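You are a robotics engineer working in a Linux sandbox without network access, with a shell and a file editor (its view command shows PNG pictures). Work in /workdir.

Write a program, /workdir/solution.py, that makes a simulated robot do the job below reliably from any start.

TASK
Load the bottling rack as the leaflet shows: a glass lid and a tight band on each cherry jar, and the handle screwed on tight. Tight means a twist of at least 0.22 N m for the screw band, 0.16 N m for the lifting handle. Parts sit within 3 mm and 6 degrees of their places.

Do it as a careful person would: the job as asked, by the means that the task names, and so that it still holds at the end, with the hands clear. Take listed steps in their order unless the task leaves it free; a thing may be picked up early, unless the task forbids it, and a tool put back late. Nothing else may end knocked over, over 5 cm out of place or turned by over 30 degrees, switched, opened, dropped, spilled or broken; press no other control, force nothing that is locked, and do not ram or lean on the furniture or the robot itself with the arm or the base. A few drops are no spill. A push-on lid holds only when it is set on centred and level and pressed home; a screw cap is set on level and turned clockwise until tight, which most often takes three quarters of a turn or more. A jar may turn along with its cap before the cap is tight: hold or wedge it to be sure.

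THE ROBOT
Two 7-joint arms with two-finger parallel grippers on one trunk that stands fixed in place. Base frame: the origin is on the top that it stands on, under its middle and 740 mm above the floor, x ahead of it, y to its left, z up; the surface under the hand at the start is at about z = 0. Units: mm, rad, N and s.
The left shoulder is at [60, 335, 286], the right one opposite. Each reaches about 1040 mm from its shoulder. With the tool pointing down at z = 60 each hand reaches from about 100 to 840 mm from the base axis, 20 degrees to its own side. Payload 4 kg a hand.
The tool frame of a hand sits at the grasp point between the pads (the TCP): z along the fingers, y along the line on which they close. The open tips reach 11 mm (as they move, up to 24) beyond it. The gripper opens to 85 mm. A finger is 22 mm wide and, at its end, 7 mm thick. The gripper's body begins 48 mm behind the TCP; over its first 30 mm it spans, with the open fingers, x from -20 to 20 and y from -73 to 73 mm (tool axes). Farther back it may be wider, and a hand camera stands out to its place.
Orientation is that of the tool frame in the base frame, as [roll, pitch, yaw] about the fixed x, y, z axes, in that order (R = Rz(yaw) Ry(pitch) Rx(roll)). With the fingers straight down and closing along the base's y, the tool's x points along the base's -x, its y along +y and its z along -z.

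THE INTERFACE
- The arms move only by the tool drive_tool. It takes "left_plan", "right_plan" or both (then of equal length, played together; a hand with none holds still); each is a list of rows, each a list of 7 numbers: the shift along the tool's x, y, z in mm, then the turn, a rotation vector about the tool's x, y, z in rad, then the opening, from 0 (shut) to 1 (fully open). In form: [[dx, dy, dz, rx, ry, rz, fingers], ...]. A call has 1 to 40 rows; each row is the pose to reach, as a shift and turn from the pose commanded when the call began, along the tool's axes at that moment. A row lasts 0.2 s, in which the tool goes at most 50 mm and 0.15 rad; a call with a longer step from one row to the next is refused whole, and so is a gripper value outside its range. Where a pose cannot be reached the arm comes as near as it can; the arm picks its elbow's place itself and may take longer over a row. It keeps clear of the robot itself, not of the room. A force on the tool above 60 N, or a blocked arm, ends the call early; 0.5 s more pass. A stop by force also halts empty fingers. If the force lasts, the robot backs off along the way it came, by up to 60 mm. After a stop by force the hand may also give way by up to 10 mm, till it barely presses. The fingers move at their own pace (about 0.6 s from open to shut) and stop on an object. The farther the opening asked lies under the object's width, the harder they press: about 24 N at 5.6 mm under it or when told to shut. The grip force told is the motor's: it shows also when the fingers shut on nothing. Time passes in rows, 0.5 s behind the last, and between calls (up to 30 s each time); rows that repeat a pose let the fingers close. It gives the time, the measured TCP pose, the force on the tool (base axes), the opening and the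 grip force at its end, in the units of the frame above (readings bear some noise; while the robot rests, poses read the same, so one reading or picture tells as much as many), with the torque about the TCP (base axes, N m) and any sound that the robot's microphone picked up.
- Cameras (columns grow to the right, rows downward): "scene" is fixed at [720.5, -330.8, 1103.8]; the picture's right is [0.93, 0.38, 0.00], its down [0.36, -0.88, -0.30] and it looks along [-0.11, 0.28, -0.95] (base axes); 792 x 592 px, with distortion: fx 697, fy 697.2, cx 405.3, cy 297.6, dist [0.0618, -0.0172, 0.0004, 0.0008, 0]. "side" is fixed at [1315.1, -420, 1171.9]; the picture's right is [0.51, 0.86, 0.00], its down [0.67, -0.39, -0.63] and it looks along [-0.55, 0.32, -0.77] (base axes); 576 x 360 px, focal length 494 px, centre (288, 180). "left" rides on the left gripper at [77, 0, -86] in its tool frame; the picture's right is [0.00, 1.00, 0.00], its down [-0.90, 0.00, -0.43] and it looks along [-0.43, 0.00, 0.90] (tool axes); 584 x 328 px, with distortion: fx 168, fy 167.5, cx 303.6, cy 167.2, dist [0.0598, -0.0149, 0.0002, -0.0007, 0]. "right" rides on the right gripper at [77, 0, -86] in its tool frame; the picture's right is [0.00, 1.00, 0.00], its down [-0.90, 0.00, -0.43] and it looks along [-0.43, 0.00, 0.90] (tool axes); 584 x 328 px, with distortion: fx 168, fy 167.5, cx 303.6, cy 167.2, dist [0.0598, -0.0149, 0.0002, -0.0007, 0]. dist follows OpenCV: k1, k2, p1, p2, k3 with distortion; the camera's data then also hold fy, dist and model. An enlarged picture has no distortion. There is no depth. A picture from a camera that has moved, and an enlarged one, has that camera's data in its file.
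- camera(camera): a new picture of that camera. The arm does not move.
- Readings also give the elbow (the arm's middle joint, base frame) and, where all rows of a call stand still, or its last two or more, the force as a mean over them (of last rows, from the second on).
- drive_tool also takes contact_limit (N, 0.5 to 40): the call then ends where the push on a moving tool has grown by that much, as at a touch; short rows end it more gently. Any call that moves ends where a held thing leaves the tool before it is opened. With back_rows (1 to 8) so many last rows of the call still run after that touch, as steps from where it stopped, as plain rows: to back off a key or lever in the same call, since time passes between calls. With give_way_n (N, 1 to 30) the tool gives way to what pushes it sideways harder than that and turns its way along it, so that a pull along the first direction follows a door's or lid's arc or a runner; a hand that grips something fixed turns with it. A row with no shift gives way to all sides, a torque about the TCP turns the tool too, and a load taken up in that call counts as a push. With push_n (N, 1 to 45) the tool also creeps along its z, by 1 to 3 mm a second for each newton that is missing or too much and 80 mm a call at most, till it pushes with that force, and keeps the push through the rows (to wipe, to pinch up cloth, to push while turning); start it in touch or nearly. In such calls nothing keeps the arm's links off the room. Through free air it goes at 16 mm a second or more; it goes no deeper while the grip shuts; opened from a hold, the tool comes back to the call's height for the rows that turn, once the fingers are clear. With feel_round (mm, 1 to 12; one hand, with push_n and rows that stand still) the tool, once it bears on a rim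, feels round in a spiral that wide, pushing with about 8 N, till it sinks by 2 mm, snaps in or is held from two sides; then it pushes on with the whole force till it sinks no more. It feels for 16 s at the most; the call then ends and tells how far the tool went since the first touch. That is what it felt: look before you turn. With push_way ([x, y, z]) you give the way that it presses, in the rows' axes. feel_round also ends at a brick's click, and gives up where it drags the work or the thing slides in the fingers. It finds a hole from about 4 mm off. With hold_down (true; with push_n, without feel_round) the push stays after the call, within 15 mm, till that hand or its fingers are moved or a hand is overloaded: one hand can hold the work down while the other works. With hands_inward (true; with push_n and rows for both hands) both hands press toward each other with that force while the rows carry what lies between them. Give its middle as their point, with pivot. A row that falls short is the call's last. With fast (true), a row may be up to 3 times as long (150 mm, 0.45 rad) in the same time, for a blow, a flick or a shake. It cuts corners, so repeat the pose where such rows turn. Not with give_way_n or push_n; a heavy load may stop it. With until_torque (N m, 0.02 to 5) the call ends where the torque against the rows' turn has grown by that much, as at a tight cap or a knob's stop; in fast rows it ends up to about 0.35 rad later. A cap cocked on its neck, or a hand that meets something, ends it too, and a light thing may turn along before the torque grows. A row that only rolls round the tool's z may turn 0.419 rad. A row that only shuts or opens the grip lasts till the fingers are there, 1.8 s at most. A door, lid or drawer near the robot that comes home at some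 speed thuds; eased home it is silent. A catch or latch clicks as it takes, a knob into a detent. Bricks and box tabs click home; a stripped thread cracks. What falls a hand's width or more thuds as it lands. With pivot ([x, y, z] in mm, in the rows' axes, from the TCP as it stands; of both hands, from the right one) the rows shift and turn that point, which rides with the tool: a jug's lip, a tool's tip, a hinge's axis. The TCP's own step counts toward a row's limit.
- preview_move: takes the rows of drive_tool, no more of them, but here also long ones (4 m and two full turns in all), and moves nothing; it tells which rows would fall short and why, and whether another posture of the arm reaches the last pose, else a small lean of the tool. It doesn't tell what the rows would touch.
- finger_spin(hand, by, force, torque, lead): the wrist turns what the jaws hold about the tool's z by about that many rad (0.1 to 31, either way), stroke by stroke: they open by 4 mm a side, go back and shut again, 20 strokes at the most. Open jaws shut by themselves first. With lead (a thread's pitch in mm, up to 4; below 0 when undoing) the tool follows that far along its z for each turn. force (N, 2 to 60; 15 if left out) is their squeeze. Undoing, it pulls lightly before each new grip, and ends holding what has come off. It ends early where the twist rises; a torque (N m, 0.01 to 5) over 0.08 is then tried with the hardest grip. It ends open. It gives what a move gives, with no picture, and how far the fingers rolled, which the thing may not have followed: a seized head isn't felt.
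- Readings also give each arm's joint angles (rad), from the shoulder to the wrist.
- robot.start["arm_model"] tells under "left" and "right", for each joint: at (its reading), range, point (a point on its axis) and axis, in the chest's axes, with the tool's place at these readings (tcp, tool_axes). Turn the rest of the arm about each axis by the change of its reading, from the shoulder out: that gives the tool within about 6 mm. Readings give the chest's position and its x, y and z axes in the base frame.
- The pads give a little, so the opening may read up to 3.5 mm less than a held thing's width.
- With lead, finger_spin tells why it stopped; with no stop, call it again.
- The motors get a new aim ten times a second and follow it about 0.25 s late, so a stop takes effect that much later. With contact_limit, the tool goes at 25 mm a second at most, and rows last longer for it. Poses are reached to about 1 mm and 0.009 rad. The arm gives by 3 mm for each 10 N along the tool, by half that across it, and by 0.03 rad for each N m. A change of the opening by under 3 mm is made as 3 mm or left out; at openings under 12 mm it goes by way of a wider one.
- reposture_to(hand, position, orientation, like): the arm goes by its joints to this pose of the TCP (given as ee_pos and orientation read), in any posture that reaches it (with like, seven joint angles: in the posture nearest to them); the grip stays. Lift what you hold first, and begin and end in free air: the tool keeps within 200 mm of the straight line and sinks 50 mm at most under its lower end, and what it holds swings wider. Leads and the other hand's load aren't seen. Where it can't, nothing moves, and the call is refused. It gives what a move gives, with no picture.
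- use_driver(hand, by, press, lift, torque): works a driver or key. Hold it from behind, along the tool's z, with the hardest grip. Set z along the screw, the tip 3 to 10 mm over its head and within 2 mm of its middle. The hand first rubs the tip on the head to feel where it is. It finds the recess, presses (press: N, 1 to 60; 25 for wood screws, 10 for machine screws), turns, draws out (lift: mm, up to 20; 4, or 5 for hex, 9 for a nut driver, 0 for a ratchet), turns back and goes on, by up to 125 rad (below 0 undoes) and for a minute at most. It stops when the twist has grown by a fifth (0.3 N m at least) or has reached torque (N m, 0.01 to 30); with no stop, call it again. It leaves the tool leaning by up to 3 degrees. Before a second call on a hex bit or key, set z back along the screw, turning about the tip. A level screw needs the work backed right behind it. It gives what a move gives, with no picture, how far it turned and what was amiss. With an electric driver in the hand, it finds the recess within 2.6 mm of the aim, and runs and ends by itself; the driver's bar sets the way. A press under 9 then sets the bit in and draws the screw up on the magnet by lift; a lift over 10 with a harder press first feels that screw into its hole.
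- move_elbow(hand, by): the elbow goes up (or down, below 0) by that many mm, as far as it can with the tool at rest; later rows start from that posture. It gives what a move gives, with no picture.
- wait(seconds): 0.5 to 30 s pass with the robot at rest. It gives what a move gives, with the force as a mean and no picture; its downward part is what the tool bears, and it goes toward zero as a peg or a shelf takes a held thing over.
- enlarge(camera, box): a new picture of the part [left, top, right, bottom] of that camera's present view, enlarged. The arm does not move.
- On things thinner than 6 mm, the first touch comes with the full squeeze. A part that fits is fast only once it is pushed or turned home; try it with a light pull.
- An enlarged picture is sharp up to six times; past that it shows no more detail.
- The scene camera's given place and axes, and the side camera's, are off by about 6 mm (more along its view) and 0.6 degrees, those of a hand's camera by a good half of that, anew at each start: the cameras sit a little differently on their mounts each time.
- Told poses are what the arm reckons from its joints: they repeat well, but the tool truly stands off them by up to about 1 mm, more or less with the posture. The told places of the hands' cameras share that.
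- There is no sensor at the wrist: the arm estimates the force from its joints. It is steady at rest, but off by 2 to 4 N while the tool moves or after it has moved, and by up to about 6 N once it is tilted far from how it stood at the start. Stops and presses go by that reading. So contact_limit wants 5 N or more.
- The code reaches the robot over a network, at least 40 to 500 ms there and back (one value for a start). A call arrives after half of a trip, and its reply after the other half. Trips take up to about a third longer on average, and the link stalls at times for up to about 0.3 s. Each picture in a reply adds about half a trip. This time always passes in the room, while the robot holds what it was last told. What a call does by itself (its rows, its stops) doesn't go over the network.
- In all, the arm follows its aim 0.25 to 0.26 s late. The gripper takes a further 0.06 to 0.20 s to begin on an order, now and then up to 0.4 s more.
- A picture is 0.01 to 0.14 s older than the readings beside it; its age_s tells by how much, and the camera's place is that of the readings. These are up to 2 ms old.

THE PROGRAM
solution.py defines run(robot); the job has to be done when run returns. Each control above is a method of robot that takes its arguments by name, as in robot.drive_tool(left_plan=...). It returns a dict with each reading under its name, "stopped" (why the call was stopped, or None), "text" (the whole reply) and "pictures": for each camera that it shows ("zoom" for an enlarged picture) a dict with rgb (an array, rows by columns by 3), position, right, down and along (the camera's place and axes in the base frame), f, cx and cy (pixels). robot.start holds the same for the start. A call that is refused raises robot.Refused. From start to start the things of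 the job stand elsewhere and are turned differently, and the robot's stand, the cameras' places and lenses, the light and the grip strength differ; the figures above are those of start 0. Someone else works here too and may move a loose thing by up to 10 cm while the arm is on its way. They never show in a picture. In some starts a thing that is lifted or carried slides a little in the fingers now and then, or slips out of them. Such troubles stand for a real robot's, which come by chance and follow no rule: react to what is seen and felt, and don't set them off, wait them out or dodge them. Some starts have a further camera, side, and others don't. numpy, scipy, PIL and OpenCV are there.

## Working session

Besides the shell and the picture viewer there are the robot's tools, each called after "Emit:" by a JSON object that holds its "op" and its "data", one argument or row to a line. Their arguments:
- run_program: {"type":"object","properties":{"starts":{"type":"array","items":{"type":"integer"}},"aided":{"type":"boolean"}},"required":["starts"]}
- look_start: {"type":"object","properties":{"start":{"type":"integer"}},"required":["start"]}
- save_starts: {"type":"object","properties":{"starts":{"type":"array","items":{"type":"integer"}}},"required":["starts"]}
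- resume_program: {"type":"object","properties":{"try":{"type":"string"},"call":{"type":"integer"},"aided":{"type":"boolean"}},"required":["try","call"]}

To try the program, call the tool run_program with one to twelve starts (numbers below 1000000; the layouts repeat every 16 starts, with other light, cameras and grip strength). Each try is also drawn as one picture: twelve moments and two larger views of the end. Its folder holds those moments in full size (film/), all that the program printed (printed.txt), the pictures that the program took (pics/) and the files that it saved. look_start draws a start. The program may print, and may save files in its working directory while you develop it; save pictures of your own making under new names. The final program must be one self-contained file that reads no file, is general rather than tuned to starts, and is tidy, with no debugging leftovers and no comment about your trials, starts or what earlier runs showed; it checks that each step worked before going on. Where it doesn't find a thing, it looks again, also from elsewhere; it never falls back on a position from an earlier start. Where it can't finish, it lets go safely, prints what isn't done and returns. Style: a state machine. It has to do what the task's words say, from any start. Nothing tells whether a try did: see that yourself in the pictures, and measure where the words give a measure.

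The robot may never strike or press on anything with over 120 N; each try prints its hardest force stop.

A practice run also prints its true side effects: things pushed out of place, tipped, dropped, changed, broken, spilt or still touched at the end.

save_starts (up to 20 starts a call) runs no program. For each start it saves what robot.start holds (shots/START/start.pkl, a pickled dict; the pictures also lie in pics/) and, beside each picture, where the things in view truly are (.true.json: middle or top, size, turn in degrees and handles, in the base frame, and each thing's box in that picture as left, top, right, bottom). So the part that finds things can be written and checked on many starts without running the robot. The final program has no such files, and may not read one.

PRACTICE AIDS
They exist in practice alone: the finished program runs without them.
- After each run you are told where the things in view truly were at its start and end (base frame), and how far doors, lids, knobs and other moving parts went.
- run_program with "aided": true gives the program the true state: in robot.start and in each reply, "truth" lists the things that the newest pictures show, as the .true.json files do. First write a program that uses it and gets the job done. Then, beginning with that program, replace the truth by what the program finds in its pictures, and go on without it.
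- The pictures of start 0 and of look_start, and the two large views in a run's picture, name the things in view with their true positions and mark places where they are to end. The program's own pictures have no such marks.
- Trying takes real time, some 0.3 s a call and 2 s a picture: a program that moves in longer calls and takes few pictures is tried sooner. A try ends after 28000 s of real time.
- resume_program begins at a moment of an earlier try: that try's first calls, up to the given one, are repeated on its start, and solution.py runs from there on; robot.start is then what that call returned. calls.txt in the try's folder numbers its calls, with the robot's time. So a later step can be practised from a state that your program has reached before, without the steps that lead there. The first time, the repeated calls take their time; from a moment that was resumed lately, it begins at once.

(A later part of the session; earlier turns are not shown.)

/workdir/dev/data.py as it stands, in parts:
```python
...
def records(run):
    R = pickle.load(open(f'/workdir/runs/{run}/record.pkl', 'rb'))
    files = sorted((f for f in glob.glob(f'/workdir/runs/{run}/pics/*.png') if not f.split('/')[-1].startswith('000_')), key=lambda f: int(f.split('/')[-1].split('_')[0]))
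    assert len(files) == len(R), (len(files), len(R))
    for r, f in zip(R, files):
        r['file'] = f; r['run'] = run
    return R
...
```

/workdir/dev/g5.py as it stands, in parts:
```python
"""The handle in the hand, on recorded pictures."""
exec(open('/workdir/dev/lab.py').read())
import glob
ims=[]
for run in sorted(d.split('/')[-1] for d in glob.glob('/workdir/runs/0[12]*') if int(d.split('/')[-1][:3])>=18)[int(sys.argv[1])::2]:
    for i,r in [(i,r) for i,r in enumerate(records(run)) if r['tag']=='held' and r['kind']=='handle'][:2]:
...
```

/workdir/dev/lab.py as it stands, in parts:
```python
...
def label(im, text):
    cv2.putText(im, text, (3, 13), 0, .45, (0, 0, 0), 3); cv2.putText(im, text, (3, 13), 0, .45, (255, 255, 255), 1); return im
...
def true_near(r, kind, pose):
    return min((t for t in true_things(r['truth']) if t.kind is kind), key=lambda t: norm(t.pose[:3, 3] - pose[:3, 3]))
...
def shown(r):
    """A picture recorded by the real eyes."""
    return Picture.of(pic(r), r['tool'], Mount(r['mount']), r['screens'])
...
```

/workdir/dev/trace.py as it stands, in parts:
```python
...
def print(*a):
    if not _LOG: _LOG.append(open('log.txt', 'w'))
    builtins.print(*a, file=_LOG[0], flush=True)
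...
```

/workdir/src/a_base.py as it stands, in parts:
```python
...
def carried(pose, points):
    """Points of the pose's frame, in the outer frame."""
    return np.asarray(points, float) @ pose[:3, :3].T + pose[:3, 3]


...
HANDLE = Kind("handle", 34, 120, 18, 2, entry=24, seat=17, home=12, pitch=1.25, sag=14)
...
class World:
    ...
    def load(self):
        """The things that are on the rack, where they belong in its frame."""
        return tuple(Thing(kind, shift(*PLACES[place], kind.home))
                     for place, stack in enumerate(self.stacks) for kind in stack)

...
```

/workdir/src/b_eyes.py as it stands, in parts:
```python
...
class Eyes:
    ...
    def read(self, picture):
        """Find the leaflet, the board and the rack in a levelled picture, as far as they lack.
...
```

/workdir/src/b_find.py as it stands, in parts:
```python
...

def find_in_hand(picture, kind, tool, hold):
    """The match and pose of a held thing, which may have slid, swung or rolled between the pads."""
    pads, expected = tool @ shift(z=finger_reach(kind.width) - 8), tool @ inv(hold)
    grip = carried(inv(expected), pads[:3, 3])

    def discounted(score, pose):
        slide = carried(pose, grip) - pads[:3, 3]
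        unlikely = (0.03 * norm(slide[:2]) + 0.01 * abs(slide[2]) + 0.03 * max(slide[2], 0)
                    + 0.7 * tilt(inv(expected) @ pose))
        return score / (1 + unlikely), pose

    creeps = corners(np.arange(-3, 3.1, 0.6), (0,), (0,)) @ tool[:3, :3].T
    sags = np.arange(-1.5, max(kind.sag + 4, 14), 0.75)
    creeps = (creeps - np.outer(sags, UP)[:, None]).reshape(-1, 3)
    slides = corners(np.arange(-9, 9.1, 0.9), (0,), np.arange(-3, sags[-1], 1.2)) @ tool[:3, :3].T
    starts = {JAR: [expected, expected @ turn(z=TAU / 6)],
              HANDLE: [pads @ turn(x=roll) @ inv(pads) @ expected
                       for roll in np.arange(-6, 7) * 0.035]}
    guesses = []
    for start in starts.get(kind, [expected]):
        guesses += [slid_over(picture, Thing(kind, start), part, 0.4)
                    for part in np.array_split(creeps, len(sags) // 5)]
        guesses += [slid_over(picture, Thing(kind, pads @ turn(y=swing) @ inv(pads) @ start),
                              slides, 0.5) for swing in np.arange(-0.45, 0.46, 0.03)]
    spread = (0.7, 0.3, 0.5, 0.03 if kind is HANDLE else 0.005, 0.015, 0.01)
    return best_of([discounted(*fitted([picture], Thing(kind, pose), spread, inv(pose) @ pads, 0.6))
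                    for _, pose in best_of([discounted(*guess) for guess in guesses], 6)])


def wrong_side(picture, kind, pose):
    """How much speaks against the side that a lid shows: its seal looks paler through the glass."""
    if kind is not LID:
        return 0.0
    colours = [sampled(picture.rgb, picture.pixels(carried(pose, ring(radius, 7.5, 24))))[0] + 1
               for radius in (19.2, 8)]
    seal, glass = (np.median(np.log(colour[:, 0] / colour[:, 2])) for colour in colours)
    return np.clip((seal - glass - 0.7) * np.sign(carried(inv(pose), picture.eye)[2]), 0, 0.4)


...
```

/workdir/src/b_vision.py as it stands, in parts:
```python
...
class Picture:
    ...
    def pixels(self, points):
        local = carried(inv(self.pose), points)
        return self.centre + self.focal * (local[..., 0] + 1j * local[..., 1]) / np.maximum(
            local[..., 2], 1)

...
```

View /tmp/m.png

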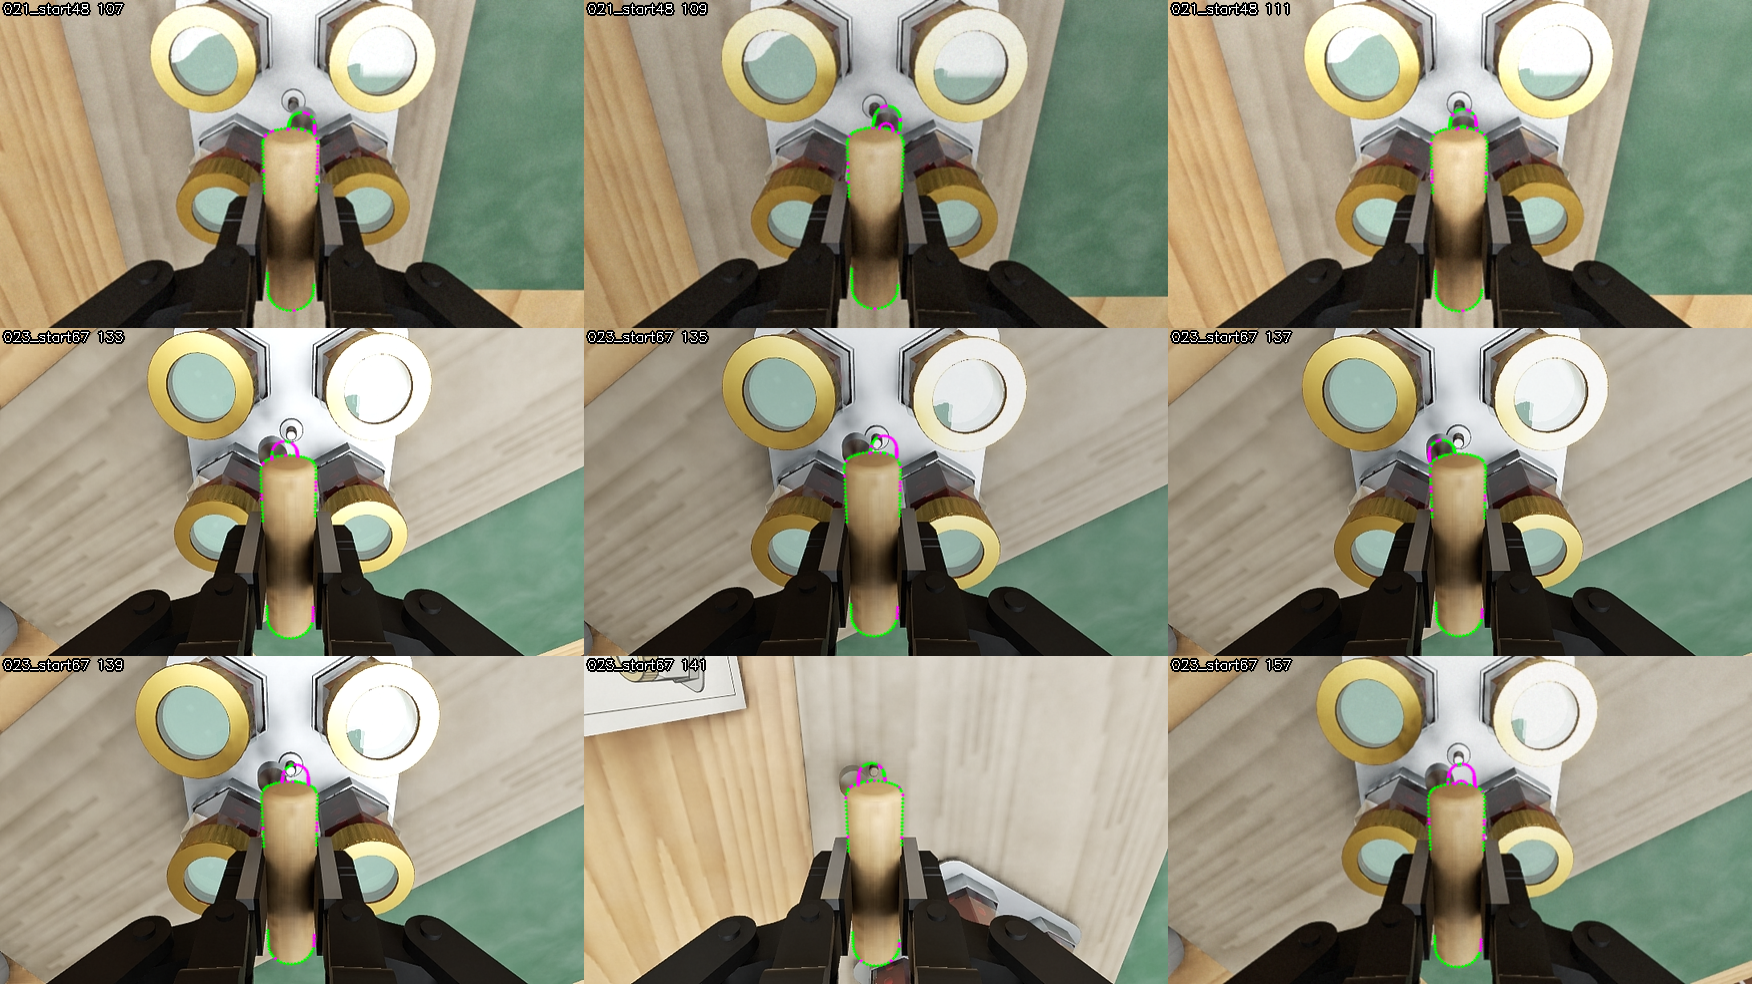

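```bash
cd /workdir; cat src/b_eyes.py
```

```text
# ------------------------------------------------------------------------------- cameras

def told_pose(data):
    axes = np.column_stack([data[axis] for axis in ("right", "down", "along")])
    return shift(*data["position"]) @ turn(*rotation_vector(axes))


class Camera:
    """The scene camera, or the one that rides on an arm."""

    def __init__(self, link, arms, arm=None):
        self.link, self.arms, self.arm = link, arms, arm
        self.name = arm.side if arm else "scene"
        self.lens = link.robot.start["pictures"][self.name]
        self.size = np.array(self.lens["rgb"].shape[1::-1])
        self.mount = Mount(inv(self.carrier) @ told_pose(self.lens))
        self.calibrated = False

    @property
    def carrier(self):
        return self.arm.pose if self.arm else shift()

    def screens(self):
        """The parts of the robot that may be in the way."""
        solids = [solid for arm in self.arms if arm is not self.arm for solid in arm.solids()]
        solids.append(np.r_[ring(50, 0, 8), ring(50, 330, 8)])
        if self.arm:
            boxes = hand_boxes(self.arm.width)[:6]
            solids += [carried(self.arm.pose, corners(*box)) for box in boxes]
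        return [planes(solid, 1.0) for solid in solids]

    def enlarged(self, centre, share):
        """A picture of a share of the view round a pixel."""
        half = self.size * np.clip(share, 1 / 6, 1) / 2
        centre = np.clip(centre, half, self.size - half)
        box = np.rint(np.r_[centre - half, centre + half]).astype(int).tolist()
        data = self.link.call("enlarge", camera=self.name, box=box)["pictures"]["zoom"]
        return Picture.of(data, self.carrier, self.mount, self.screens())

    def close_up(self, point, radius):
        """A picture of what lies within a radius of a point."""
        local = carried(inv(self.carrier @ self.mount.pose), point)
        ray, lens = local[:2] / max(local[2], 1), self.lens
        bend = np.polyval([*lens.get("dist", (0, 0))[1::-1], 1], min(ray @ ray, 2.5))
        return self.enlarged(lens["f"] * bend * ray + (lens["cx"], lens["cy"]),
                             2 * radius * lens["f"] / max(local[2], 1) / self.size[1])

    def overview(self):
        """A sharp, levelled picture of the whole view."""
        return Picture.levelled([self.enlarged(self.size * spot, 0.38)
                                 for spot in itertools.product((0, 0.5, 1), repeat=2)], 2 / 3)


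class Eyes:
    """Takes pictures and keeps the belief about the world up to date."""

    def __init__(self, link, arms, world):
        self.world, self.finder = world, Finder(world)
        self.scene = Camera(link, arms)
        self.cameras = {arm: Camera(link, arms, arm) for arm in arms}
        self.overview = None
        self.rack_seen = False
        self.lost = []      # parts that are no longer where they were last believed to be

    @property
    def sees_all(self):
        return self.rack_seen and self.world.leaflet and not self.world.lacks_parts

    def lose(self, thing):
        if thing in self.world.loose:
            self.world.loose.remove(thing)
            self.lost.append(thing)

    def lose_top(self, place):
        kind = self.world.stacks[place].pop()
        self.lost.append(Thing(kind, self.world.seat(place, kind.home)))

    def survey(self):
        """Find the things with the scene camera, or see whether they are still in their places."""
        world, known = self.world, self.world.rack is not None
        self.overview, self.rack_seen = self.scene.overview(), False
        self.read(self.overview)
        if self.rack_seen and known:
            picture = self.screened(self.overview)
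            for thing in list(world.loose):
                if self.finder.near(picture, thing, 4)[0] < 0.8 * SURE[thing.kind]:
                    self.lose(thing)
            for place, stack in enumerate(world.stacks):
                if stack == [JAR, LID] and self.finder.is_open(picture, place):
                    self.lose_top(place)

    def scan(self, arm):
        """A levelled picture of all that a hand's camera shows."""
        picture = self.cameras[arm].overview()
        self.read(picture)
        return picture

    def screened(self, picture):
        return picture.behind([self.world.leaflet] if self.world.leaflet else [])

    def read(self, picture):
        """Find the leaflet, the board and the rack in a levelled picture, as far as they lack.

        Once the rack is known, the parts round it are taken from the scene camera's overview."""
        world, known = self.world, self.world.rack is not None

        def sure(kind, score, pose):
            return Thing(kind, pose) if score > SURE[kind] else None

        if not world.leaflet:
            world.leaflet = sure(LEAFLET, *find_leaflet(picture.reduced(3).blanked()))
        picture = self.screened(picture)
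        if not world.board:
            world.board = sure(BOARD, *find_board(picture.reduced(3).blanked()))
        if world.board and not self.rack_seen:
            rack = sure(RACK, *self.finder.rack(picture))
            if rack:
                world.rack, self.rack_seen = rack, True
        if world.rack and not known:
            self.finder.add_parts(self.screened(self.overview))

    def end_search(self):
        """Take the scene camera's word for what still lacks, and forget the losses made good."""
        if self.lost:
            self.finder.add_parts(self.screened(self.overview))
        self.lost = [thing for thing in self.lost if self.world.missing(thing.kind)]

    def clues(self, picture, kind):
        """Points near which a lacking part may lie, the likeliest first."""
        lost = [thing.pose for thing in self.lost[::-1] if thing.kind is kind]
        sightings = self.finder.sightings(self.screened(picture), kind, fallen=bool(lost))
        clues = [(score, middle(kind, pose)) for score, pose in sightings]
        if lost and picture is self.overview:
            clues += [(0 if kind is JAR else SURE[kind] + 0.1,
                       pose[:3, 3] + UP * min(kind.height / 2, 30))
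                      for pose in lost + [self.world.seat(STUD, 15)]]
        else:
            clues = [clue for clue in clues if clue[0] > 0.75 * SURE[kind]]
        return [point for _, point in spread(clues, lambda clue: -clue[0], 7,
                                             lambda a, b: norm(a[1] - b[1]) < 22)]

    def examine(self, arm, kind, point, views):
        """Look for a part that may lie anyhow near a point, or sit on the rack.

        Gives whether there were the two views that this takes."""
        world, radius = self.world, extent(Thing(kind, shift())) + SCATTER[kind]
        pictures = [self.cameras[arm].close_up(point, radius) for _ in itertools.islice(views, 2)]
        if len(pictures) < 2:
            return False
        score, pose = self.finder.fallen(pictures, kind, point)
        homes = [] if kind.pitch or score < 0.8 * SURE_ANYHOW[kind] or tilt(pose) > 0.1 else [
            place for place in world.places_for(kind)
            if norm((world.seat(place, kind.home) - pose)[:3, 3]) < 6]
        if homes and self.seated(arm, kind, homes[0]) is not None:
            world.stacks[homes[0]].append(kind)
        elif score > SURE_ANYHOW[kind]:
            world.loose.append(Thing(kind, pose))
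        return True

    def view(self, arm, point, radius, without=None):
        """A close-up with the things round about for screens, but for one."""
        things = [thing for thing in self.world.things() if thing is not without]
        return self.cameras[arm].close_up(point, radius).behind(
            thing for thing in things if apart(thing.pose, shift(*point)) < thing.kind.radius + 150)

    def calibrate(self, arm, views):
        """Fit the hand's camera and the rack to pictures from several views of the rack."""
        world, camera = self.world, self.cameras[arm]
        pictures = [camera.close_up(middle(RACK, world.rack.pose), 120).behind(world.loose)
                    for _ in views]
        if len(pictures) < 2:
            raise Setback(f"the {arm.side} arm gets no good views of the rack")
        rack, mount = Thing(RACK, world.rack.pose, world.load()), camera.mount.pose
        if self.finder.rack_and_mount(pictures, rack) < 0.7:
            camera.mount.pose = mount
            raise Setback(f"the {arm.side} hand's camera doesn't find the rack")
        camera.calibrated = True
        if not self.scene.calibrated:
            self.align_scene(rack)
        world.rack.pose = rack.pose

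    def align_scene(self, rack):
        """Correct the scene camera by where the rack truly is, and read its overview again."""
        world, picture = self.world, self.overview
        told, offset = picture.pose, shift(*(rack.pose - world.rack.pose)[:2, 3])
        picture.mount.pose = inv(picture.carrier) @ offset @ told
        world.board.pose = offset @ world.board.pose
        small = picture.behind(world.things()).reduced(2)
        for reach in (8, 2):
            adjust([Sighting(picture.behind(world.loose), rack),
                    Sighting(replace(small, rgb=greyness(small.rgb)), world.board)],
                   [Freedom(picture.mount, (3, 3, 10, 0.003, 0.003, 0.007)),
                    Freedom(world.board, LEVEL)], reach)
        self.scene.mount.pose = picture.pose @ inv(told) @ self.scene.mount.pose
        self.scene.calibrated = True
        if world.leaflet:
            world.leaflet.pose = offset @ world.leaflet.pose
        for thing in world.loose:
            thing.pose = offset @ thing.pose
            score, pose = self.finder.near(picture, thing, 6)
            if score > SURE[thing.kind]:
                thing.pose = pose

    def look_at(self, arm, thing, reach):
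        """Correct the pose of a thing before the hand; it keeps the side that it turns to it."""
        kind = thing.kind
        picture = self.view(arm, middle(kind, thing.pose), extent(thing) + reach / 2, without=thing)
        score, pose = self.finder.near(picture, thing, reach)
        if score < (0.8 if tilt(pose) < TOPPLED else 0.55) * SURE[kind]:
            raise Setback(f"the {kind.name} is not where it was")
        thing.pose = turned_like(kind, pose, thing.pose)

    def look_in_hand(self, arm, kind, hold):
        """The tool's pose in the frame of the thing that it holds, or None."""
        expected = arm.pose @ inv(hold)
        picture = self.cameras[arm].close_up(carried(expected, (0, 0, 0.55 * kind.height)),
                                             extent(Thing(kind, expected)) - 6)
        score, pose = find_in_hand(picture, kind, arm.pose, hold)
        return inv(turned_like(kind, pose, expected)) @ arm.pose if score > 0.25 else None

    def look_at_seat(self, arm, held, place):
        """Where the held part is to be set on: in the rack, or on the jar as it stands there."""
        world, kind = self.world, held.kind
        picture = self.cameras[arm].close_up(world.seat(place, 0.7 * kind.seat)[:3, 3], 100)
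        picture = picture.behind([held])
        rack = Thing(RACK, world.rack.pose, world.load())
        _, rack.pose = slid_over(picture, rack, grid(9, 1.5), 1.2)
        match, pose = fitted([picture], rack, (3, 3, 0.01, 0.0001, 0.0001, 0.05), shift(), 2)
        if match < 0.55:
            raise Setback("the rack is not where it was")
        world.rack.pose = pose
        if kind not in (LID, BAND):
            return world.seat(place, kind.seat)
        jar = Thing(JAR, world.seat(place, JAR.home), tuple(
            Thing(part, shift(z=part.home - JAR.home)) for part in world.stacks[place][1:]))
        match, pose = fitted([picture.behind(world.fitted(but=place))], jar,
                             (0.5, 0.5, 0.01, 0.0001, 0.0001, 0.02), shift(), 1.5)
        if match < 0.25:
            while world.stacks[place]:
                self.lose_top(place)
            raise Setback("the jar is not in its pocket")
        return pose @ shift(z=kind.seat - JAR.home)

    def seated(self, arm, kind, place, play=3.5):
        """The pose of a part that sits squarely at a place of the rack, or None."""
        home = self.world.seat(place, kind.home)
        picture = self.cameras[arm].close_up(middle(kind, home), 75)
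        score, pose = self.finder.seated(picture, kind, place)
        error = inv(home) @ pose
        sits = score > SURE[kind] + 0.1 and norm(error[:3, 3]) < play and tilt(error) < 0.1
        return pose if sits else None
```

```bash
cd /workdir; cat src/b_vision.py
```

```text
# ------------------------------------------------------------------------------- pictures
#
# Pixels are complex numbers, column + i row. An edge in a picture is a complex number too,
# whose angle is twice the edge's direction and whose size is its strength.

WORKSPACE = np.array([(-150, -750), (1250, 750)])


def sampled(image, pixels):
    if np.iscomplexobj(image):
        pairs = image.view(np.float32).reshape(*image.shape, 2)
        return sampled(pairs, pixels).view(np.complex64)[..., 0]
    places = np.ascontiguousarray(np.atleast_2d(pixels), np.complex64)
    return cv2.remap(image, places.view(np.float32).reshape(*places.shape, 2), None,
                     cv2.INTER_LINEAR, borderMode=cv2.BORDER_CONSTANT)


def blurred(image, sigma):
    if np.iscomplexobj(image):
        return blurred(image.real, sigma) + 1j * blurred(image.imag, sigma)
    return cv2.GaussianBlur(image, (0, 0), sigma)


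def edge_field(rgb):
    """The edges of a picture; 1 is about the weakest that stands out from the grain."""
    tone = np.log(blurred(rgb, 0.9) + 25)
    doubled = ((cv2.Scharr(tone, -1, 0, 1) - 1j * cv2.Scharr(tone, -1, 1, 0)) ** 2).sum(axis=2)
    strength = np.sqrt(np.abs(doubled)) + 1e-6
    grain = np.median(strength[(rgb[..., 0] > 0) | ~rgb.any()])
    return doubled / strength / np.clip(3 * grain, 0.35, 0.9)


def widened(edges, sigma):
    """The edges, thinned to lines of like strength and then spread over some pixels."""
    strength = np.abs(edges)
    rows, columns = np.indices(strength.shape, np.float32)
    here, across = columns + 1j * rows, 1j * np.sqrt(edges / (strength + 1e-6))
    crest = strength >= np.maximum(sampled(strength, here + across),
                                   sampled(strength, here - across))
    lines = edges * crest * strength / (1 + strength ** 2)
    return (blurred(lines, sigma) * sigma * TAU ** 0.5).astype(np.complex64)


def planes(points, margin=0.0):
    """The convex solid of the points, as the planes that bound it."""
    return np.unique(ConvexHull(points).equations.round(4), axis=0) - (0, 0, 0, margin)


def hidden(points, eye, solids):
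    """Which points have one of the solids between them and the eye."""
    covered = np.zeros(len(points), bool)
    for solid in solids:
        far, near = points @ solid[:, :3].T + solid[:, 3], solid[:, :3] @ eye + solid[:, 3]
        share = far / np.where(far == near, 1e-9, far - near)
        enter = np.where(far > 0, np.where(near >= 0, 2, share), 0).max(axis=1)
        covered |= enter < np.where((near > 0) & (far <= 0), share, 1).min(axis=1)
    return covered


@dataclass(eq=False)
class Mount:
    """A camera's pose on what carries it."""
    pose: np.ndarray = field(default_factory=shift)


@dataclass(eq=False)
class Picture:
    """A picture without distortion; screens are the solids that may block its view."""
    rgb: np.ndarray
    carrier: np.ndarray
    mount: Mount
    focal: float
    centre: complex
    screens: list = field(default_factory=list)
    spreads: dict = field(default_factory=dict, init=False)

    @classmethod
    def of(cls, data, carrier, mount, screens):
        return cls(data["rgb"].astype(np.float32) + 1, carrier, mount, data["f"],
                   complex(data["cx"] - 0.5, data["cy"] - 0.5), screens)

    @classmethod
    def levelled(cls, tiles, cell):
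        """Tiles from one place as a picture that looks straight down, at cell mm to the pixel.

        What no tile shows is black."""
        eye, (near, right), (far, left) = tiles[0].eye, *WORKSPACE
        size = int((far - near) / cell), int((left - right) / cell)
        whole = cls(np.zeros((*size[::-1], 3), np.float32), shift(*eye) @ FLIP, Mount(),
                    eye[2] / cell, complex(eye[0] - near, left - eye[1]) / cell, tiles[0].screens)
        total = np.zeros(size[::-1], np.float32)
        for tile in tiles:
            warp = whole.projection @ inv(tile.projection)
            inward = cv2.distanceTransform(tile.filled.astype(np.uint8), cv2.DIST_L1, 3)
            weight = cv2.warpPerspective(np.minimum(inward, 60) * tile.focal ** 3, warp, size)
            whole.rgb += cv2.warpPerspective(tile.rgb, warp, size) * weight[..., None]
            total += weight
        whole.rgb /= np.maximum(total, 1)[..., None]
        return whole

    @property
    def pose(self):
        return self.carrier @ self.mount.pose

    @property
    def eye(self):
        return self.pose[:3, 3]

    @property
    def projection(self):
        """The matrix that takes directions to pixels."""
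        return np.array([[self.focal, 0, self.centre.real], [0, self.focal, self.centre.imag],
                         [0, 0, 1]]) @ self.pose[:3, :3].T

    @cached_property
    def filled(self):
        """1 where the picture has content, away from its borders."""
        return cv2.erode((self.rgb[..., 0] > 0).astype(np.float32), np.ones((9, 9)), borderValue=0)

    @cached_property
    def edges(self):
        return edge_field(self.rgb) * self.filled

    def spread(self, sigma):
        sigma = 1.4 ** max(round(np.log(sigma) / np.log(1.4)), 0)
        if sigma not in self.spreads:
            self.spreads[sigma] = widened(self.edges, sigma)
        return self.spreads[sigma]

    def scale(self, points):
        """Pixels to the mm at points."""
        return self.focal / np.maximum(carried(inv(self.pose), points)[..., 2], 1)

    def pixels(self, points):
        local = carried(inv(self.pose), points)
        return self.centre + self.focal * (local[..., 0] + 1j * local[..., 1]) / np.maximum(
            local[..., 2], 1)

    def lines(self, ends):
        """The pixels and directions of short lines (n, 2, 3)."""
        a, b = self.pixels(ends).T
        return (a + b) / 2, (b - a) / (np.abs(b - a) + 1e-9)

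    def shows(self, points):
        """Which points lie in the picture and behind no screen."""
        inside = sampled(self.filled, self.pixels(points))[0] > 0.5
        return inside & ~hidden(points, self.eye, self.screens)

    def point(self, pixel, height):
        """The point at a height that a pixel shows."""
        ray = np.stack([pixel.real, pixel.imag, np.ones(np.shape(pixel))], -1)
        ray = ray @ inv(self.projection).T
        return self.eye + ray * (height - self.eye[2]) / ray[..., 2:]

    def blanked(self):
        """A levelled picture with black where screens hide the table."""
        rows, columns = np.indices(self.rgb.shape[:2])[:, 2::4, 2::4]
        points = self.point((columns + 1j * rows).ravel(), BOARD.height)
        clear = ~hidden(points, self.eye, self.screens).reshape(rows.shape)
        clear = cv2.resize(clear.astype(np.float32), self.rgb.shape[1::-1]) > 0.5
        return replace(self, rgb=self.rgb * clear[..., None])

    def reduced(self, factor):
        """The picture with pixels so many times as large."""
        rows, columns = np.array(self.rgb.shape[:2]) // factor
        rgb, filled = (cv2.resize(image[:rows * factor, :columns * factor], (columns, rows),
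                                  interpolation=cv2.INTER_AREA)
                       for image in (self.rgb, self.filled))
        return replace(self, rgb=rgb * (filled[..., None] > 0.5), focal=self.focal / factor,
                       centre=(self.centre + 0.5 + 0.5j) / factor - 0.5 - 0.5j)

    def round_about(self, point, radius):
        """The part of the picture round a point."""
        pixel, half = self.pixels(point), radius * self.scale(point)
        rows, columns = self.rgb.shape[:2]
        left = int(np.clip(pixel.real - half, 0, columns - 16))
        top = int(np.clip(pixel.imag - half, 0, rows - 16))
        part = self.rgb[top:max(int(pixel.imag + half), top + 16),
                        left:max(int(pixel.real + half), left + 16)]
        return replace(self, rgb=part, centre=self.centre - complex(left, top))

    def behind(self, things):
        """The picture with things for further screens."""
        picture = copy(self)
        picture.screens = self.screens + bodies(things)
        return picture

    def nearest_edges(self, pixels, ways, reach):
        """For lines: how far to the side the likeliest edge runs, and how clear that is."""
        offsets = np.arange(-int(2 * reach) - 2, int(2 * reach) + 3)
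        cuts = sampled(self.edges, pixels[:, None] + 1j * ways[:, None] * offsets)
        cuts = cuts * np.conj(ways[:, None]) ** 2
        cuts = np.maximum(cuts.real - np.abs(cuts.imag), 0)
        before, middle, after = cuts[:, :-2], cuts[:, 1:-1], cuts[:, 2:]
        crest = (middle > before) & (middle >= after)
        bend = 2 * middle - before - after + 1e-9
        places = offsets[1:-1] + crest * (after - before) / (2 * bend)
        clearness = crest * middle ** 2 / (1 + middle ** 2) * np.exp(-0.5 * (places / reach) ** 2)
        best = np.arange(len(pixels)), clearness.argmax(axis=1)
        return places[best], clearness[best]


# ------------------------------------------------------------------------------- looks of things
#
# An edge of a thing is a closed row of vertices in its frame; the eye is given in that frame.
# For fitting, edges are cut into lines: an array (n, 2, 3) of the ends of 1 mm dashes.

def dashes(vertices, spacing):
    sides = np.roll(vertices, -1, axis=0) - vertices
    lengths = norm(sides, axis=1) + 1e-9
    run = np.cumsum(lengths)
    count = int(run[-1] / spacing) + 1
    places = (np.arange(count) + 0.5) * run[-1] / count
    k = np.searchsorted(run, places)
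    ways = sides[k] / lengths[k, None]
    middles = vertices[k] + ways * (places - run[k] + lengths[k])[:, None]
    return np.stack([middles - ways / 2, middles + ways / 2], axis=1)


def circle(radius, z):
    return ring(radius, z, 60)


def hexagon(flats, z):
    return ring(flats / 3 ** 0.5, z, 6)


def rectangle(half, z, radius=0.01):
    rim = ring(radius, z, 40, TAU / 80)
    return rim + np.sign(rim) * (half[0] - radius, half[1] - radius, 0)


def lathed(*profile):
    """Points on a body of revolution, from pairs of radius and height."""
    return np.concatenate([ring(radius, z, 24) for radius, z in profile])


def contour(points, eye):
    """The outline of the convex body of the points."""
    rays = points - eye
    axes = np.linalg.svd(rays.mean(axis=0)[None])[2]
    flat = (rays @ axes[1:].T / (rays @ axes[:1].T)).astype(np.float32)
    return points[cv2.convexHull(flat, returnPoints=False)[:, 0]]


def facing(lines, eye, sense=1):
    """The part of an anticlockwise edge whose outer (or inner) wall faces the eye."""
    way, toward = lines[:, 1] - lines[:, 0], eye - lines[:, 0]
    return lines[sense * (toward[:, 0] * way[:, 1] - toward[:, 1] * way[:, 0]) > 0]


CHERRY = 7.3 * lathed(*[(np.cos(angle), np.sin(angle)) for angle in np.arange(-1.2, 1.6, 0.3)])
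CHERRIES = ring(8.65, 56, 3)
GLASS = np.r_[hexagon(50, 0), hexagon(50, 51.7)]
SYRUP = np.r_[hexagon(44.2, 6.3), hexagon(44.2, 50), hexagon(36.5, 56.7)]
SYRUP_SOLID = planes(SYRUP, -0.3)
SKIRT = np.r_[circle(25.6, 0), circle(25.6, 21)]
BAR = carried(shift(z=111) @ turn(y=np.pi / 2), lathed(
    (6.5, -34), (8.3, -33.2), (9, -31.5), (9, 31.5), (8.3, 33.2), (6.5, 34)))
STEM = lathed((4, 20), (4, 104))
SOCKET = lathed((8.3, 0), (8.3, 16))
PLATE = rectangle((80, 80), 7, 18.5)
PAGE = np.array([(side * LEAFLET_HALF[0], -LEAFLET_HALF[1], 0) + up * LEAFLET_SLOPE
                 for side, up in ((-1, 0), (1, 0), (1, 1), (-1, 1))])
STAND = np.r_[PAGE, corners(*np.outer(LEAFLET_HALF, (-1, 1)), (0,))]


@lru_cache(None)
def body(kind):
    """The convex solids of a thing that hide what lies behind them."""
    shapes = {JAR: [GLASS, lathed((21, 50), (21, 72))], LID: [lathed((21, 7), (21, 14))],
              BAND: [SKIRT[::3]], HANDLE: [BAR[::2], STEM[::3], SOCKET[::2]], LEAFLET: [STAND],
              RACK: [np.r_[hexagon(56, 8), hexagon(56, 22)] + (*pocket, 0) for pocket in POCKETS]}
    return [planes(shape, -0.3) for shape in shapes.get(kind, [])]


def bodies(things):
    return [solid @ inv(thing.pose) for thing in things for solid in body(thing.kind)]


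def glass_lines(eye, cut):
    return [cut(circle(21.5, 72)), cut(circle(17.5, 71)), facing(cut(circle(21.8, 59.3)), eye),
            facing(cut(hexagon(50, 51.7)), eye), facing(cut(hexagon(44.2, 50)), eye),
            cut(contour(GLASS, eye)), cut(contour(SYRUP, eye))]


def jar_lines(eye, cut):
    cherries = np.concatenate([cut(contour(CHERRY + centre, eye)) for centre in CHERRIES])
    if eye[2] - 56 > 0.8 * norm(eye[:2]):
        return glass_lines(eye, cut) + [cherries]
    foot, shoulder, top = SYRUP.reshape(3, 6, 3)
    faces = np.concatenate([cut(np.array([foot[k - 1], foot[k], shoulder[k], shoulder[k - 1]]))
                            for k in range(6)] + [cut(top), cherries])
    return [faces[~hidden(faces[:, 0], eye, [SYRUP_SOLID])], cut(contour(SYRUP, eye)),
            cut(contour(GLASS, eye)), cut(circle(21.5, 72))]


def lid_lines(eye, cut):
    if eye[2] < 0:
        return [cut(circle(21.4, 7)), facing(cut(circle(21.2, 13)), eye),
                facing(cut(circle(16.7, 6)), eye), facing(cut(circle(16.5, 0.7)), eye, -1)]
    return [cut(circle(21.25, 14)), cut(circle(16.45, 8.3)), cut(circle(21.5, 9.4)),
            facing(cut(circle(21.5, 7.5)), eye)]


def band_lines(eye, cut):
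    if eye[2] > 0:
        return [cut(contour(SKIRT, eye)), cut(circle(16.7, 21)), facing(cut(circle(25.6, 21)), eye)]
    hole = cut(circle(16.7, 19.8))
    through = hole[:, 0] + (eye - hole[:, 0]) * 19.8 / (19.8 - eye[2])
    return [cut(contour(SKIRT, eye)), cut(circle(23, 0)), facing(cut(circle(25.6, 0)), eye),
            hole[norm(through, axis=1) < 23]]


def handle_lines(eye, cut):
    bar, stem, socket = (cut(contour(points, eye)) for points in (BAR, STEM, SOCKET))
    return [lines[~hidden(lines[:, 0], eye, body(HANDLE))] for lines in (bar, stem, socket)]


def rack_lines(eye, cut):
    walls, hollows = [cut(PLATE), cut(circle(9.5, 11))], []
    for pocket in POCKETS:
        there = eye - (*pocket, 0)
        walls += [facing(cut(hexagon(57.1, z)), there) + (*pocket, 0) for z in (7, 22.6)]
        hollows += [cut(hexagon(54.2, 22.6)) + (*pocket, 0),
                    facing(cut(hexagon(51.6, 7)), there, -1) + (*pocket, 0)]
    walls = np.concatenate(walls)
    return [walls[~hidden(walls[:, 0], eye, body(RACK))], *hollows]


LINES = {JAR: jar_lines, LID: lid_lines, BAND: band_lines, HANDLE: handle_lines, RACK: rack_lines,
         BOARD: lambda eye, cut: [cut(rectangle(BOARD_HALF, BOARD.height))],
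         LEAFLET: lambda eye, cut: [cut(PAGE)]}
SPACING = {JAR: 2.4, LID: 1.7, BAND: 1.6, HANDLE: 1.4, RACK: 3.5, BOARD: 8, LEAFLET: 6}


def lines_of(thing, eye, spacing):
    """The lines that an eye sees of a thing and its load, all in the thing's frame.

    Jars that belong to a load may be turned by a sixth, so their cherries are left out."""
    parts = [Thing(thing.kind, shift()), *(thing.load or ())]
    found = []
    for part in parts:
        drawing = glass_lines if part.kind is JAR and thing.load is not None else LINES[part.kind]
        edges = drawing(carried(inv(part.pose), eye), lambda edge: dashes(edge, spacing))
        lines = carried(part.pose, np.concatenate(edges))
        others = bodies(other for other in parts if other is not part)
        found.append(lines[~hidden(lines[:, 0], eye, others)])
    return np.concatenate(found)


# ------------------------------------------------------------------------------- fitting

def sectors(pixels, count):
    """The indices of the pixels, in so many groups by their bearing from their middle."""
    return np.array_split(np.argsort(np.angle((pixels - pixels.mean()) * np.exp(0.3j))), count)


class Sighting:
    """The lines of a thing that a picture should show, in the thing's frame.

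    Lines that lie within the blur (in pixels) of each other share their weight."""

    def __init__(self, picture, thing, blur=1.0, sparse=1.0):
        self.picture, self.thing = picture, thing
        eye, spacing = carried(inv(thing.pose), picture.eye), SPACING[thing.kind] * sparse
        lines = lines_of(thing, eye, spacing)
        self.lines = lines[picture.shows(carried(thing.pose, lines[:, 0]))]
        pixels, ways = (values.astype(np.complex64) for values in picture.lines(self.ends))
        gaps = (pixels - pixels[:, None]) * np.conj(ways[:, None])
        stride = np.float32(spacing * picture.scale(self.ends[:, :1]))
        overlap = (np.maximum(1 - np.abs(gaps.real) / stride, 0)
                   * np.maximum(1 - np.abs(gaps.imag) / np.float32(3 * blur), 0)
                   * np.maximum((ways ** 2 * np.conj(ways[:, None]) ** 2).real, 0))
        self.weights = sparse / np.maximum(overlap.sum(axis=1), 1)

    @property
    def ends(self):
        return carried(self.thing.pose, self.lines)

    def misfit(self, reach):
        """For each line: how far off its edge runs, how clear that is, and how the offset
        changes with a shift of the line."""
        picture, ends = self.picture, self.ends
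        pixels, ways = picture.lines(ends)
        offsets, clearness = picture.nearest_edges(pixels, ways, reach)
        normals, rays = 1j * ways, (pixels - picture.centre) / picture.focal
        slopes = np.c_[normals.real, normals.imag, -(normals * np.conj(rays)).real]
        return offsets, clearness, slopes @ picture.pose[:3, :3].T * picture.scale(ends[:, :1])

    def evidence(self, clearness):
        """About 1 where a whole thing stands out clearly."""
        return clearness @ self.weights / np.sqrt(200 * max(self.weights.sum(), 60))

    def match(self):
        return self.evidence(self.misfit(1.0)[1]) if len(self.lines) else 0.0

    def closure(self):
        """How clear the lines are on their weaker sides; about 0 for a chance likeness."""
        if len(self.lines) < 24:
            return 0.0
        clearness = self.misfit(1.0)[1]
        sides = sectors(self.picture.lines(self.ends)[0], 8)
        return np.mean(sorted(clearness[side].mean() for side in sides)[:3])


@dataclass
class Freedom:
    """How far a fit may shift and turn a thing or a mount, in a frame that rides with it."""
    target: object
    spread: tuple
    frame: np.ndarray = field(default_factory=shift)


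def adjust(sightings, freedoms, reach):
    """Move things and cameras till the things' lines lie on edges within so many pixels."""
    starts = [freedom.target.pose for freedom in freedoms]
    spread = np.concatenate([freedom.spread for freedom in freedoms])
    moved = np.zeros(len(spread))
    for reach in np.r_[np.geomspace(max(reach, 1.5), 1, 8), 1, 1]:
        matrix, pull = np.eye(len(spread)), -moved
        for sighting in (sighting for sighting in sightings if len(sighting.lines)):
            offsets, clearness, slopes = sighting.misfit(reach)
            points = sighting.ends[:, 0]
            columns = []
            for freedom in freedoms:
                own = freedom.target is sighting.thing
                sign = own - (freedom.target is sighting.picture.mount)
                frame = (sighting.thing if own else sighting.picture).pose @ freedom.frame
                columns += [sign * slopes @ frame[:3, :3],
                            sign * np.cross(points - frame[:3, 3], slopes) @ frame[:3, :3]]
            jacobian = np.hstack(columns) * spread
            weights = 0.5 * sighting.weights * clearness / (reach ** 2 + offsets ** 2)
            matrix = matrix + jacobian.T * weights @ jacobian
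            pull = pull + jacobian.T * weights @ offsets
        moved = moved + np.linalg.solve(matrix, pull)
        for freedom, start, move in zip(freedoms, starts, (moved * spread).reshape(-1, 6)):
            freedom.target.pose = (start @ freedom.frame @ shift(*move[:3]) @ turn(*move[3:])
                                   @ inv(freedom.frame))


def fitted(pictures, guess, spread, frame, reach):
    """The match and the pose of a thing, fitted from a guess that is off by up to reach mm."""
    thing = copy(guess)
    for pixels in (reach * pictures[0].scale(thing.pose[:3, 3]), 1.5):
        sightings = [Sighting(picture, thing) for picture in pictures]
        adjust(sightings, [Freedom(thing, spread, frame)], pixels)
    return np.mean([sighting.match() for sighting in sightings]), thing.pose


def slid_over(picture, guess, shifts, blur):
    """The score and the pose of the shift that lays a thing best on the picture's edges."""
    sigma = max(blur * picture.scale(guess.pose[:3, 3]), 1)
    sighting = Sighting(picture, guess, sigma, sparse=2)
    if len(sighting.lines) < 12:
        return 0.0, guess.pose
    ends = sighting.ends
    edges = sampled(picture.spread(sigma), picture.pixels(ends.mean(axis=1) + shifts[:, None]))
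    scores = sighting.evidence((edges * np.conj(picture.lines(ends)[1]) ** 2).real)
    return scores.max(), shift(*shifts[scores.argmax()]) @ guess.pose


def peaks(scores, count, distance):
    """The rows and columns of the highest peaks that lie a distance apart."""
    tops = (scores > 0) & (scores == cv2.dilate(scores, np.ones((2 * distance + 1,) * 2)))
    return sorted(map(tuple, np.argwhere(tops)), key=lambda top: -scores[top])[:count]


def correlation(edges, offsets, ways):
    """For each pixel: how well the edges agree with lines at offsets from it."""
    half = int(np.abs(offsets).max()) + 1
    kernel, cells = np.zeros((2 * half + 1,) * 2, np.complex64), np.rint(offsets) + half * (1 + 1j)
    np.add.at(kernel, (cells.imag.astype(int), cells.real.astype(int)), ways ** 2 / len(ways))
    return sum(cv2.filter2D(part(edges), -1, part(kernel), borderType=cv2.BORDER_CONSTANT)
               for part in (np.real, np.imag))


def likenesses(picture, kind, poses, count, sides=1):
    """Poses where a levelled picture looks most like a thing does from straight above.

    The thing's lines count in so many groups, which should all agree with the picture."""
    edges, maps = picture.spread(1.4), []
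    eye = UP * (picture.eye[2] - BOARD.height)
    for pose in poses:
        lines = carried(pose, lines_of(Thing(kind, pose), carried(inv(pose), eye), 1.5))
        pixels, ways = picture.lines(lines + picture.eye - eye)
        maps.append(sum(
            np.sqrt(np.maximum(correlation(edges, pixels[side] - picture.centre, ways[side]), 0))
            for side in sectors(pixels, sides)))
    height, best = BOARD.height + lines[..., 2].mean(), np.argmax(maps, axis=0)
    return [shift(*picture.point(complex(*top[::-1]), height)[:2]) @ poses[best[top]]
            for top in peaks(np.max(maps, axis=0), count, 6)]


def greyness(rgb):
    """A picture that is bright on the board and dark on the table, the mat and the floor."""
    ratio = rgb[..., 2] / (rgb[..., 1] + 1)
    return np.dstack([255 * np.minimum(ratio, 1) ** 2] * 3)


def redness(rgb):
    """About 1 on cherries and their syrup, 0 on wood, brass and tiles."""
    red, green, blue = np.moveaxis(rgb, -1, 0)
    return np.clip(((red - 2 * green + blue) / (red + 20) - 0.3) / 0.2, 0, 1)


def print_density(rgb):
    """About 1 where dark print stands on pale paper."""
    paper = cv2.morphologyEx(blurred(rgb, 0.7), cv2.MORPH_CLOSE, np.ones((13, 13)))
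    pale = np.clip((paper.min(axis=2) / (paper.max(axis=2) + 1) - 0.62) / 0.15, 0, 1)
    ink = (rgb.sum(axis=2) < 0.7 * paper.sum(axis=2)) & (rgb[..., 0] > 0)
    return pale * np.minimum(blurred(ink * pale, 9) / 0.08, 1)
```

```bash
cd /workdir; cat > /tmp/g7.py <<'E'
exec(open('/workdir/dev/lab.py').read())
import glob
src=open('/workdir/src/b_find.py').read()
a=src.index('def find_in_hand'); b=src.index('def wrong_side')
exec(src[a:b].replace('np.arange(-6, 7) * 0.035','(0,)').replace('find_in_hand','find0'))
out=[]
for run in sorted(d.split('/')[-1] for d in glob.glob('/workdir/runs/0[12]*') if int(d.split('/')[-1][:3])>=17):
    for i,r in [(i,r) for i,r in enumerate(records(run)) if r['tag']=='held' and r['kind']=='handle']:
        if not r['truth'] or r['width']<15: continue
        p=shown(r); t=true_near(r,HANDLE,r['guess'])
        sc,q=find0(p,HANDLE,r['tool'],inv(r['guess'])@r['tool'])
        out.append((run,i,r,sc,q,t.pose))
pickle.dump(out,open('/tmp/handles.pkl','wb')); print(len(out))
E
OMP_NUM_THREADS=1 python3 /tmp/g7.py
cat > /tmp/g8.py <<'E'
exec(open('/workdir/dev/lab.py').read())
out=pickle.load(open('/tmp/handles.pkl','rb'))
ims=[]
for run,i,r,sc,q,t in out:
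    p=shown(r); c=p.pixels(carried(q,(0,0,8))); x,y=int(c.real),int(c.imag)
    im=p.rgb[max(y-40,0):y+30,x-50:x+50,::-1].clip(0,255).astype(np.uint8)
    ims.append(label(cv2.resize(im,(160,112)),f'{run[9:]} {i}'))
while len(ims)%11: ims.append(ims[0]*0)
cv2.imwrite('/tmp/m.png',np.vstack([np.hstack(ims[k:k+11]) for k in range(0,len(ims),11)]))
E
python3 /tmp/g8.py
```

```text
Traceback (most recent call last):
  File "/tmp/g7.py", line 8, in <module>
    for i,r in [(i,r) for i,r in enumerate(records(run)) if r['tag']=='held' and r['kind']=='handle']:
                                           ~~~~~~~^^^^^
  File "/workdir/dev/data.py", line 4, in records
    R = pickle.load(open(f'/workdir/runs/{run}/record.pkl', 'rb'))
                    ~~~~^^^^^^^^^^^^^^^^^^^^^^^^^^^^^^^^^^^^^^^^^
FileNotFoundError: [Errno 2] No such file or directory: '/workdir/runs/017_start12/record.pkl'
Traceback (most recent call last):
  File "/tmp/g8.py", line 2, in <module>
    out=pickle.load(open('/tmp/handles.pkl','rb'))
                    ~~~~^^^^^^^^^^^^^^^^^^^^^^^^^
FileNotFoundError: [Errno 2] No such file or directory: '/tmp/handles.pkl'
```

View /tmp/m.png

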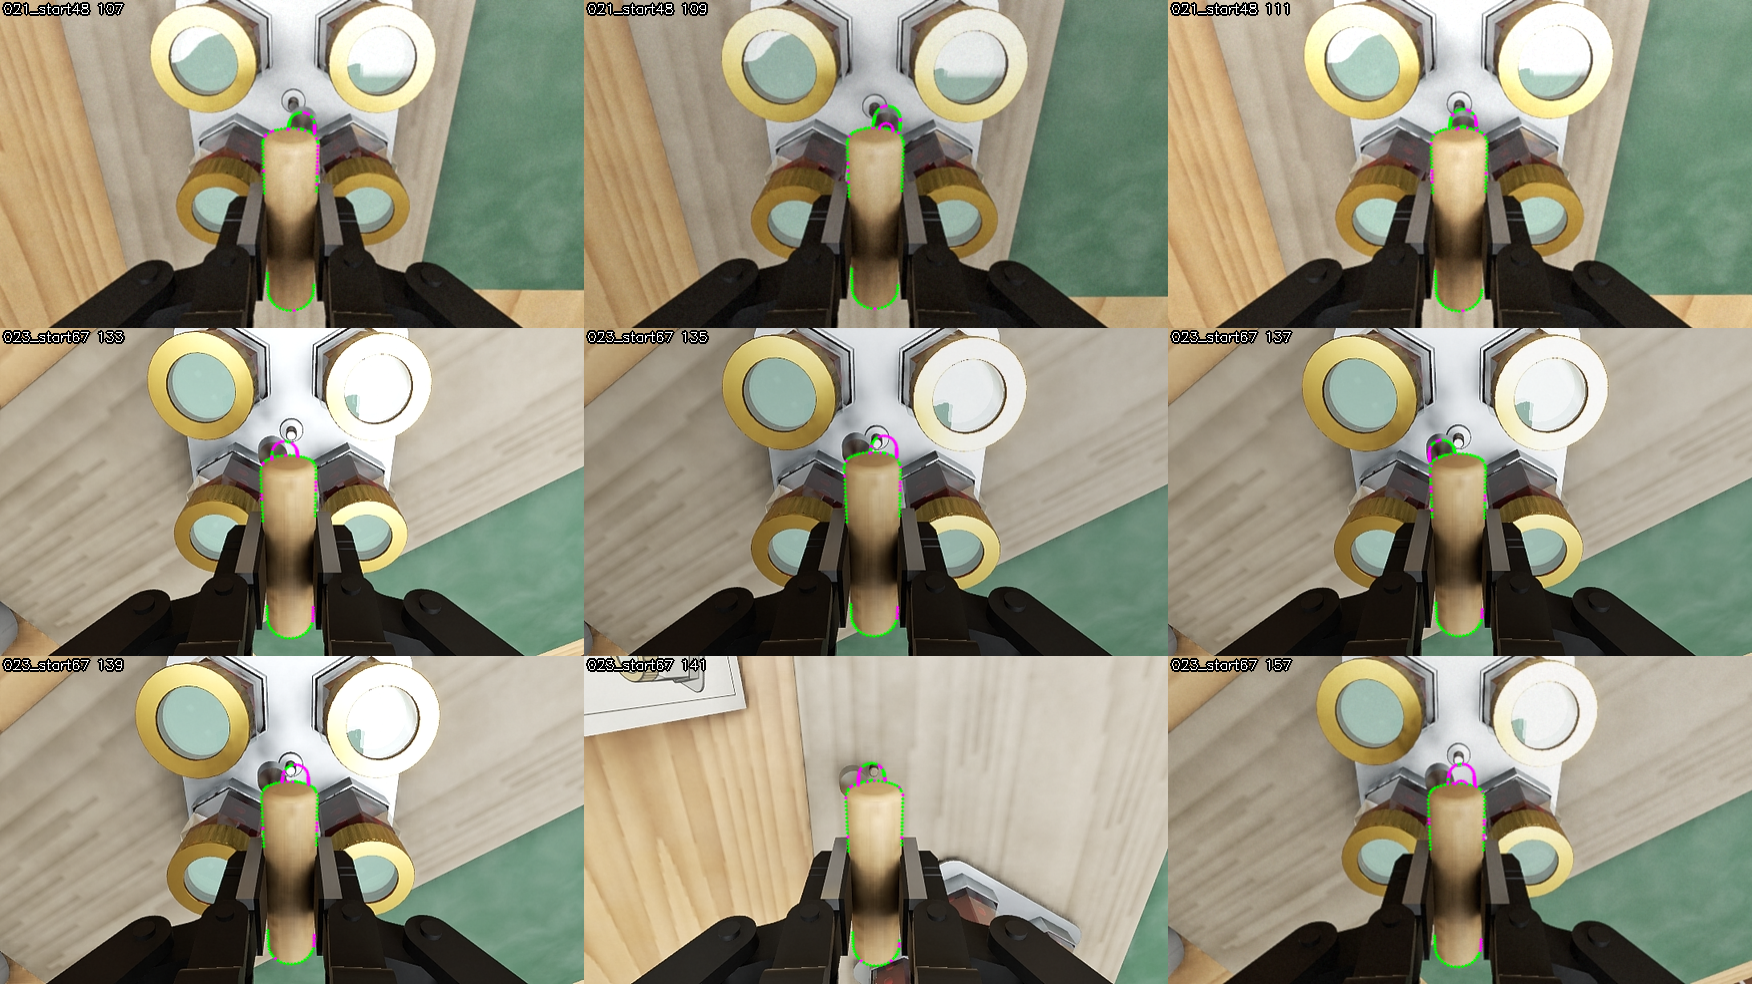

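```bash
cd /workdir; sed -i 's/>=17/>=18/' /tmp/g7.py; OMP_NUM_THREADS=1 python3 /tmp/g7.py && python3 /tmp/g8.py
```

```text
68
```

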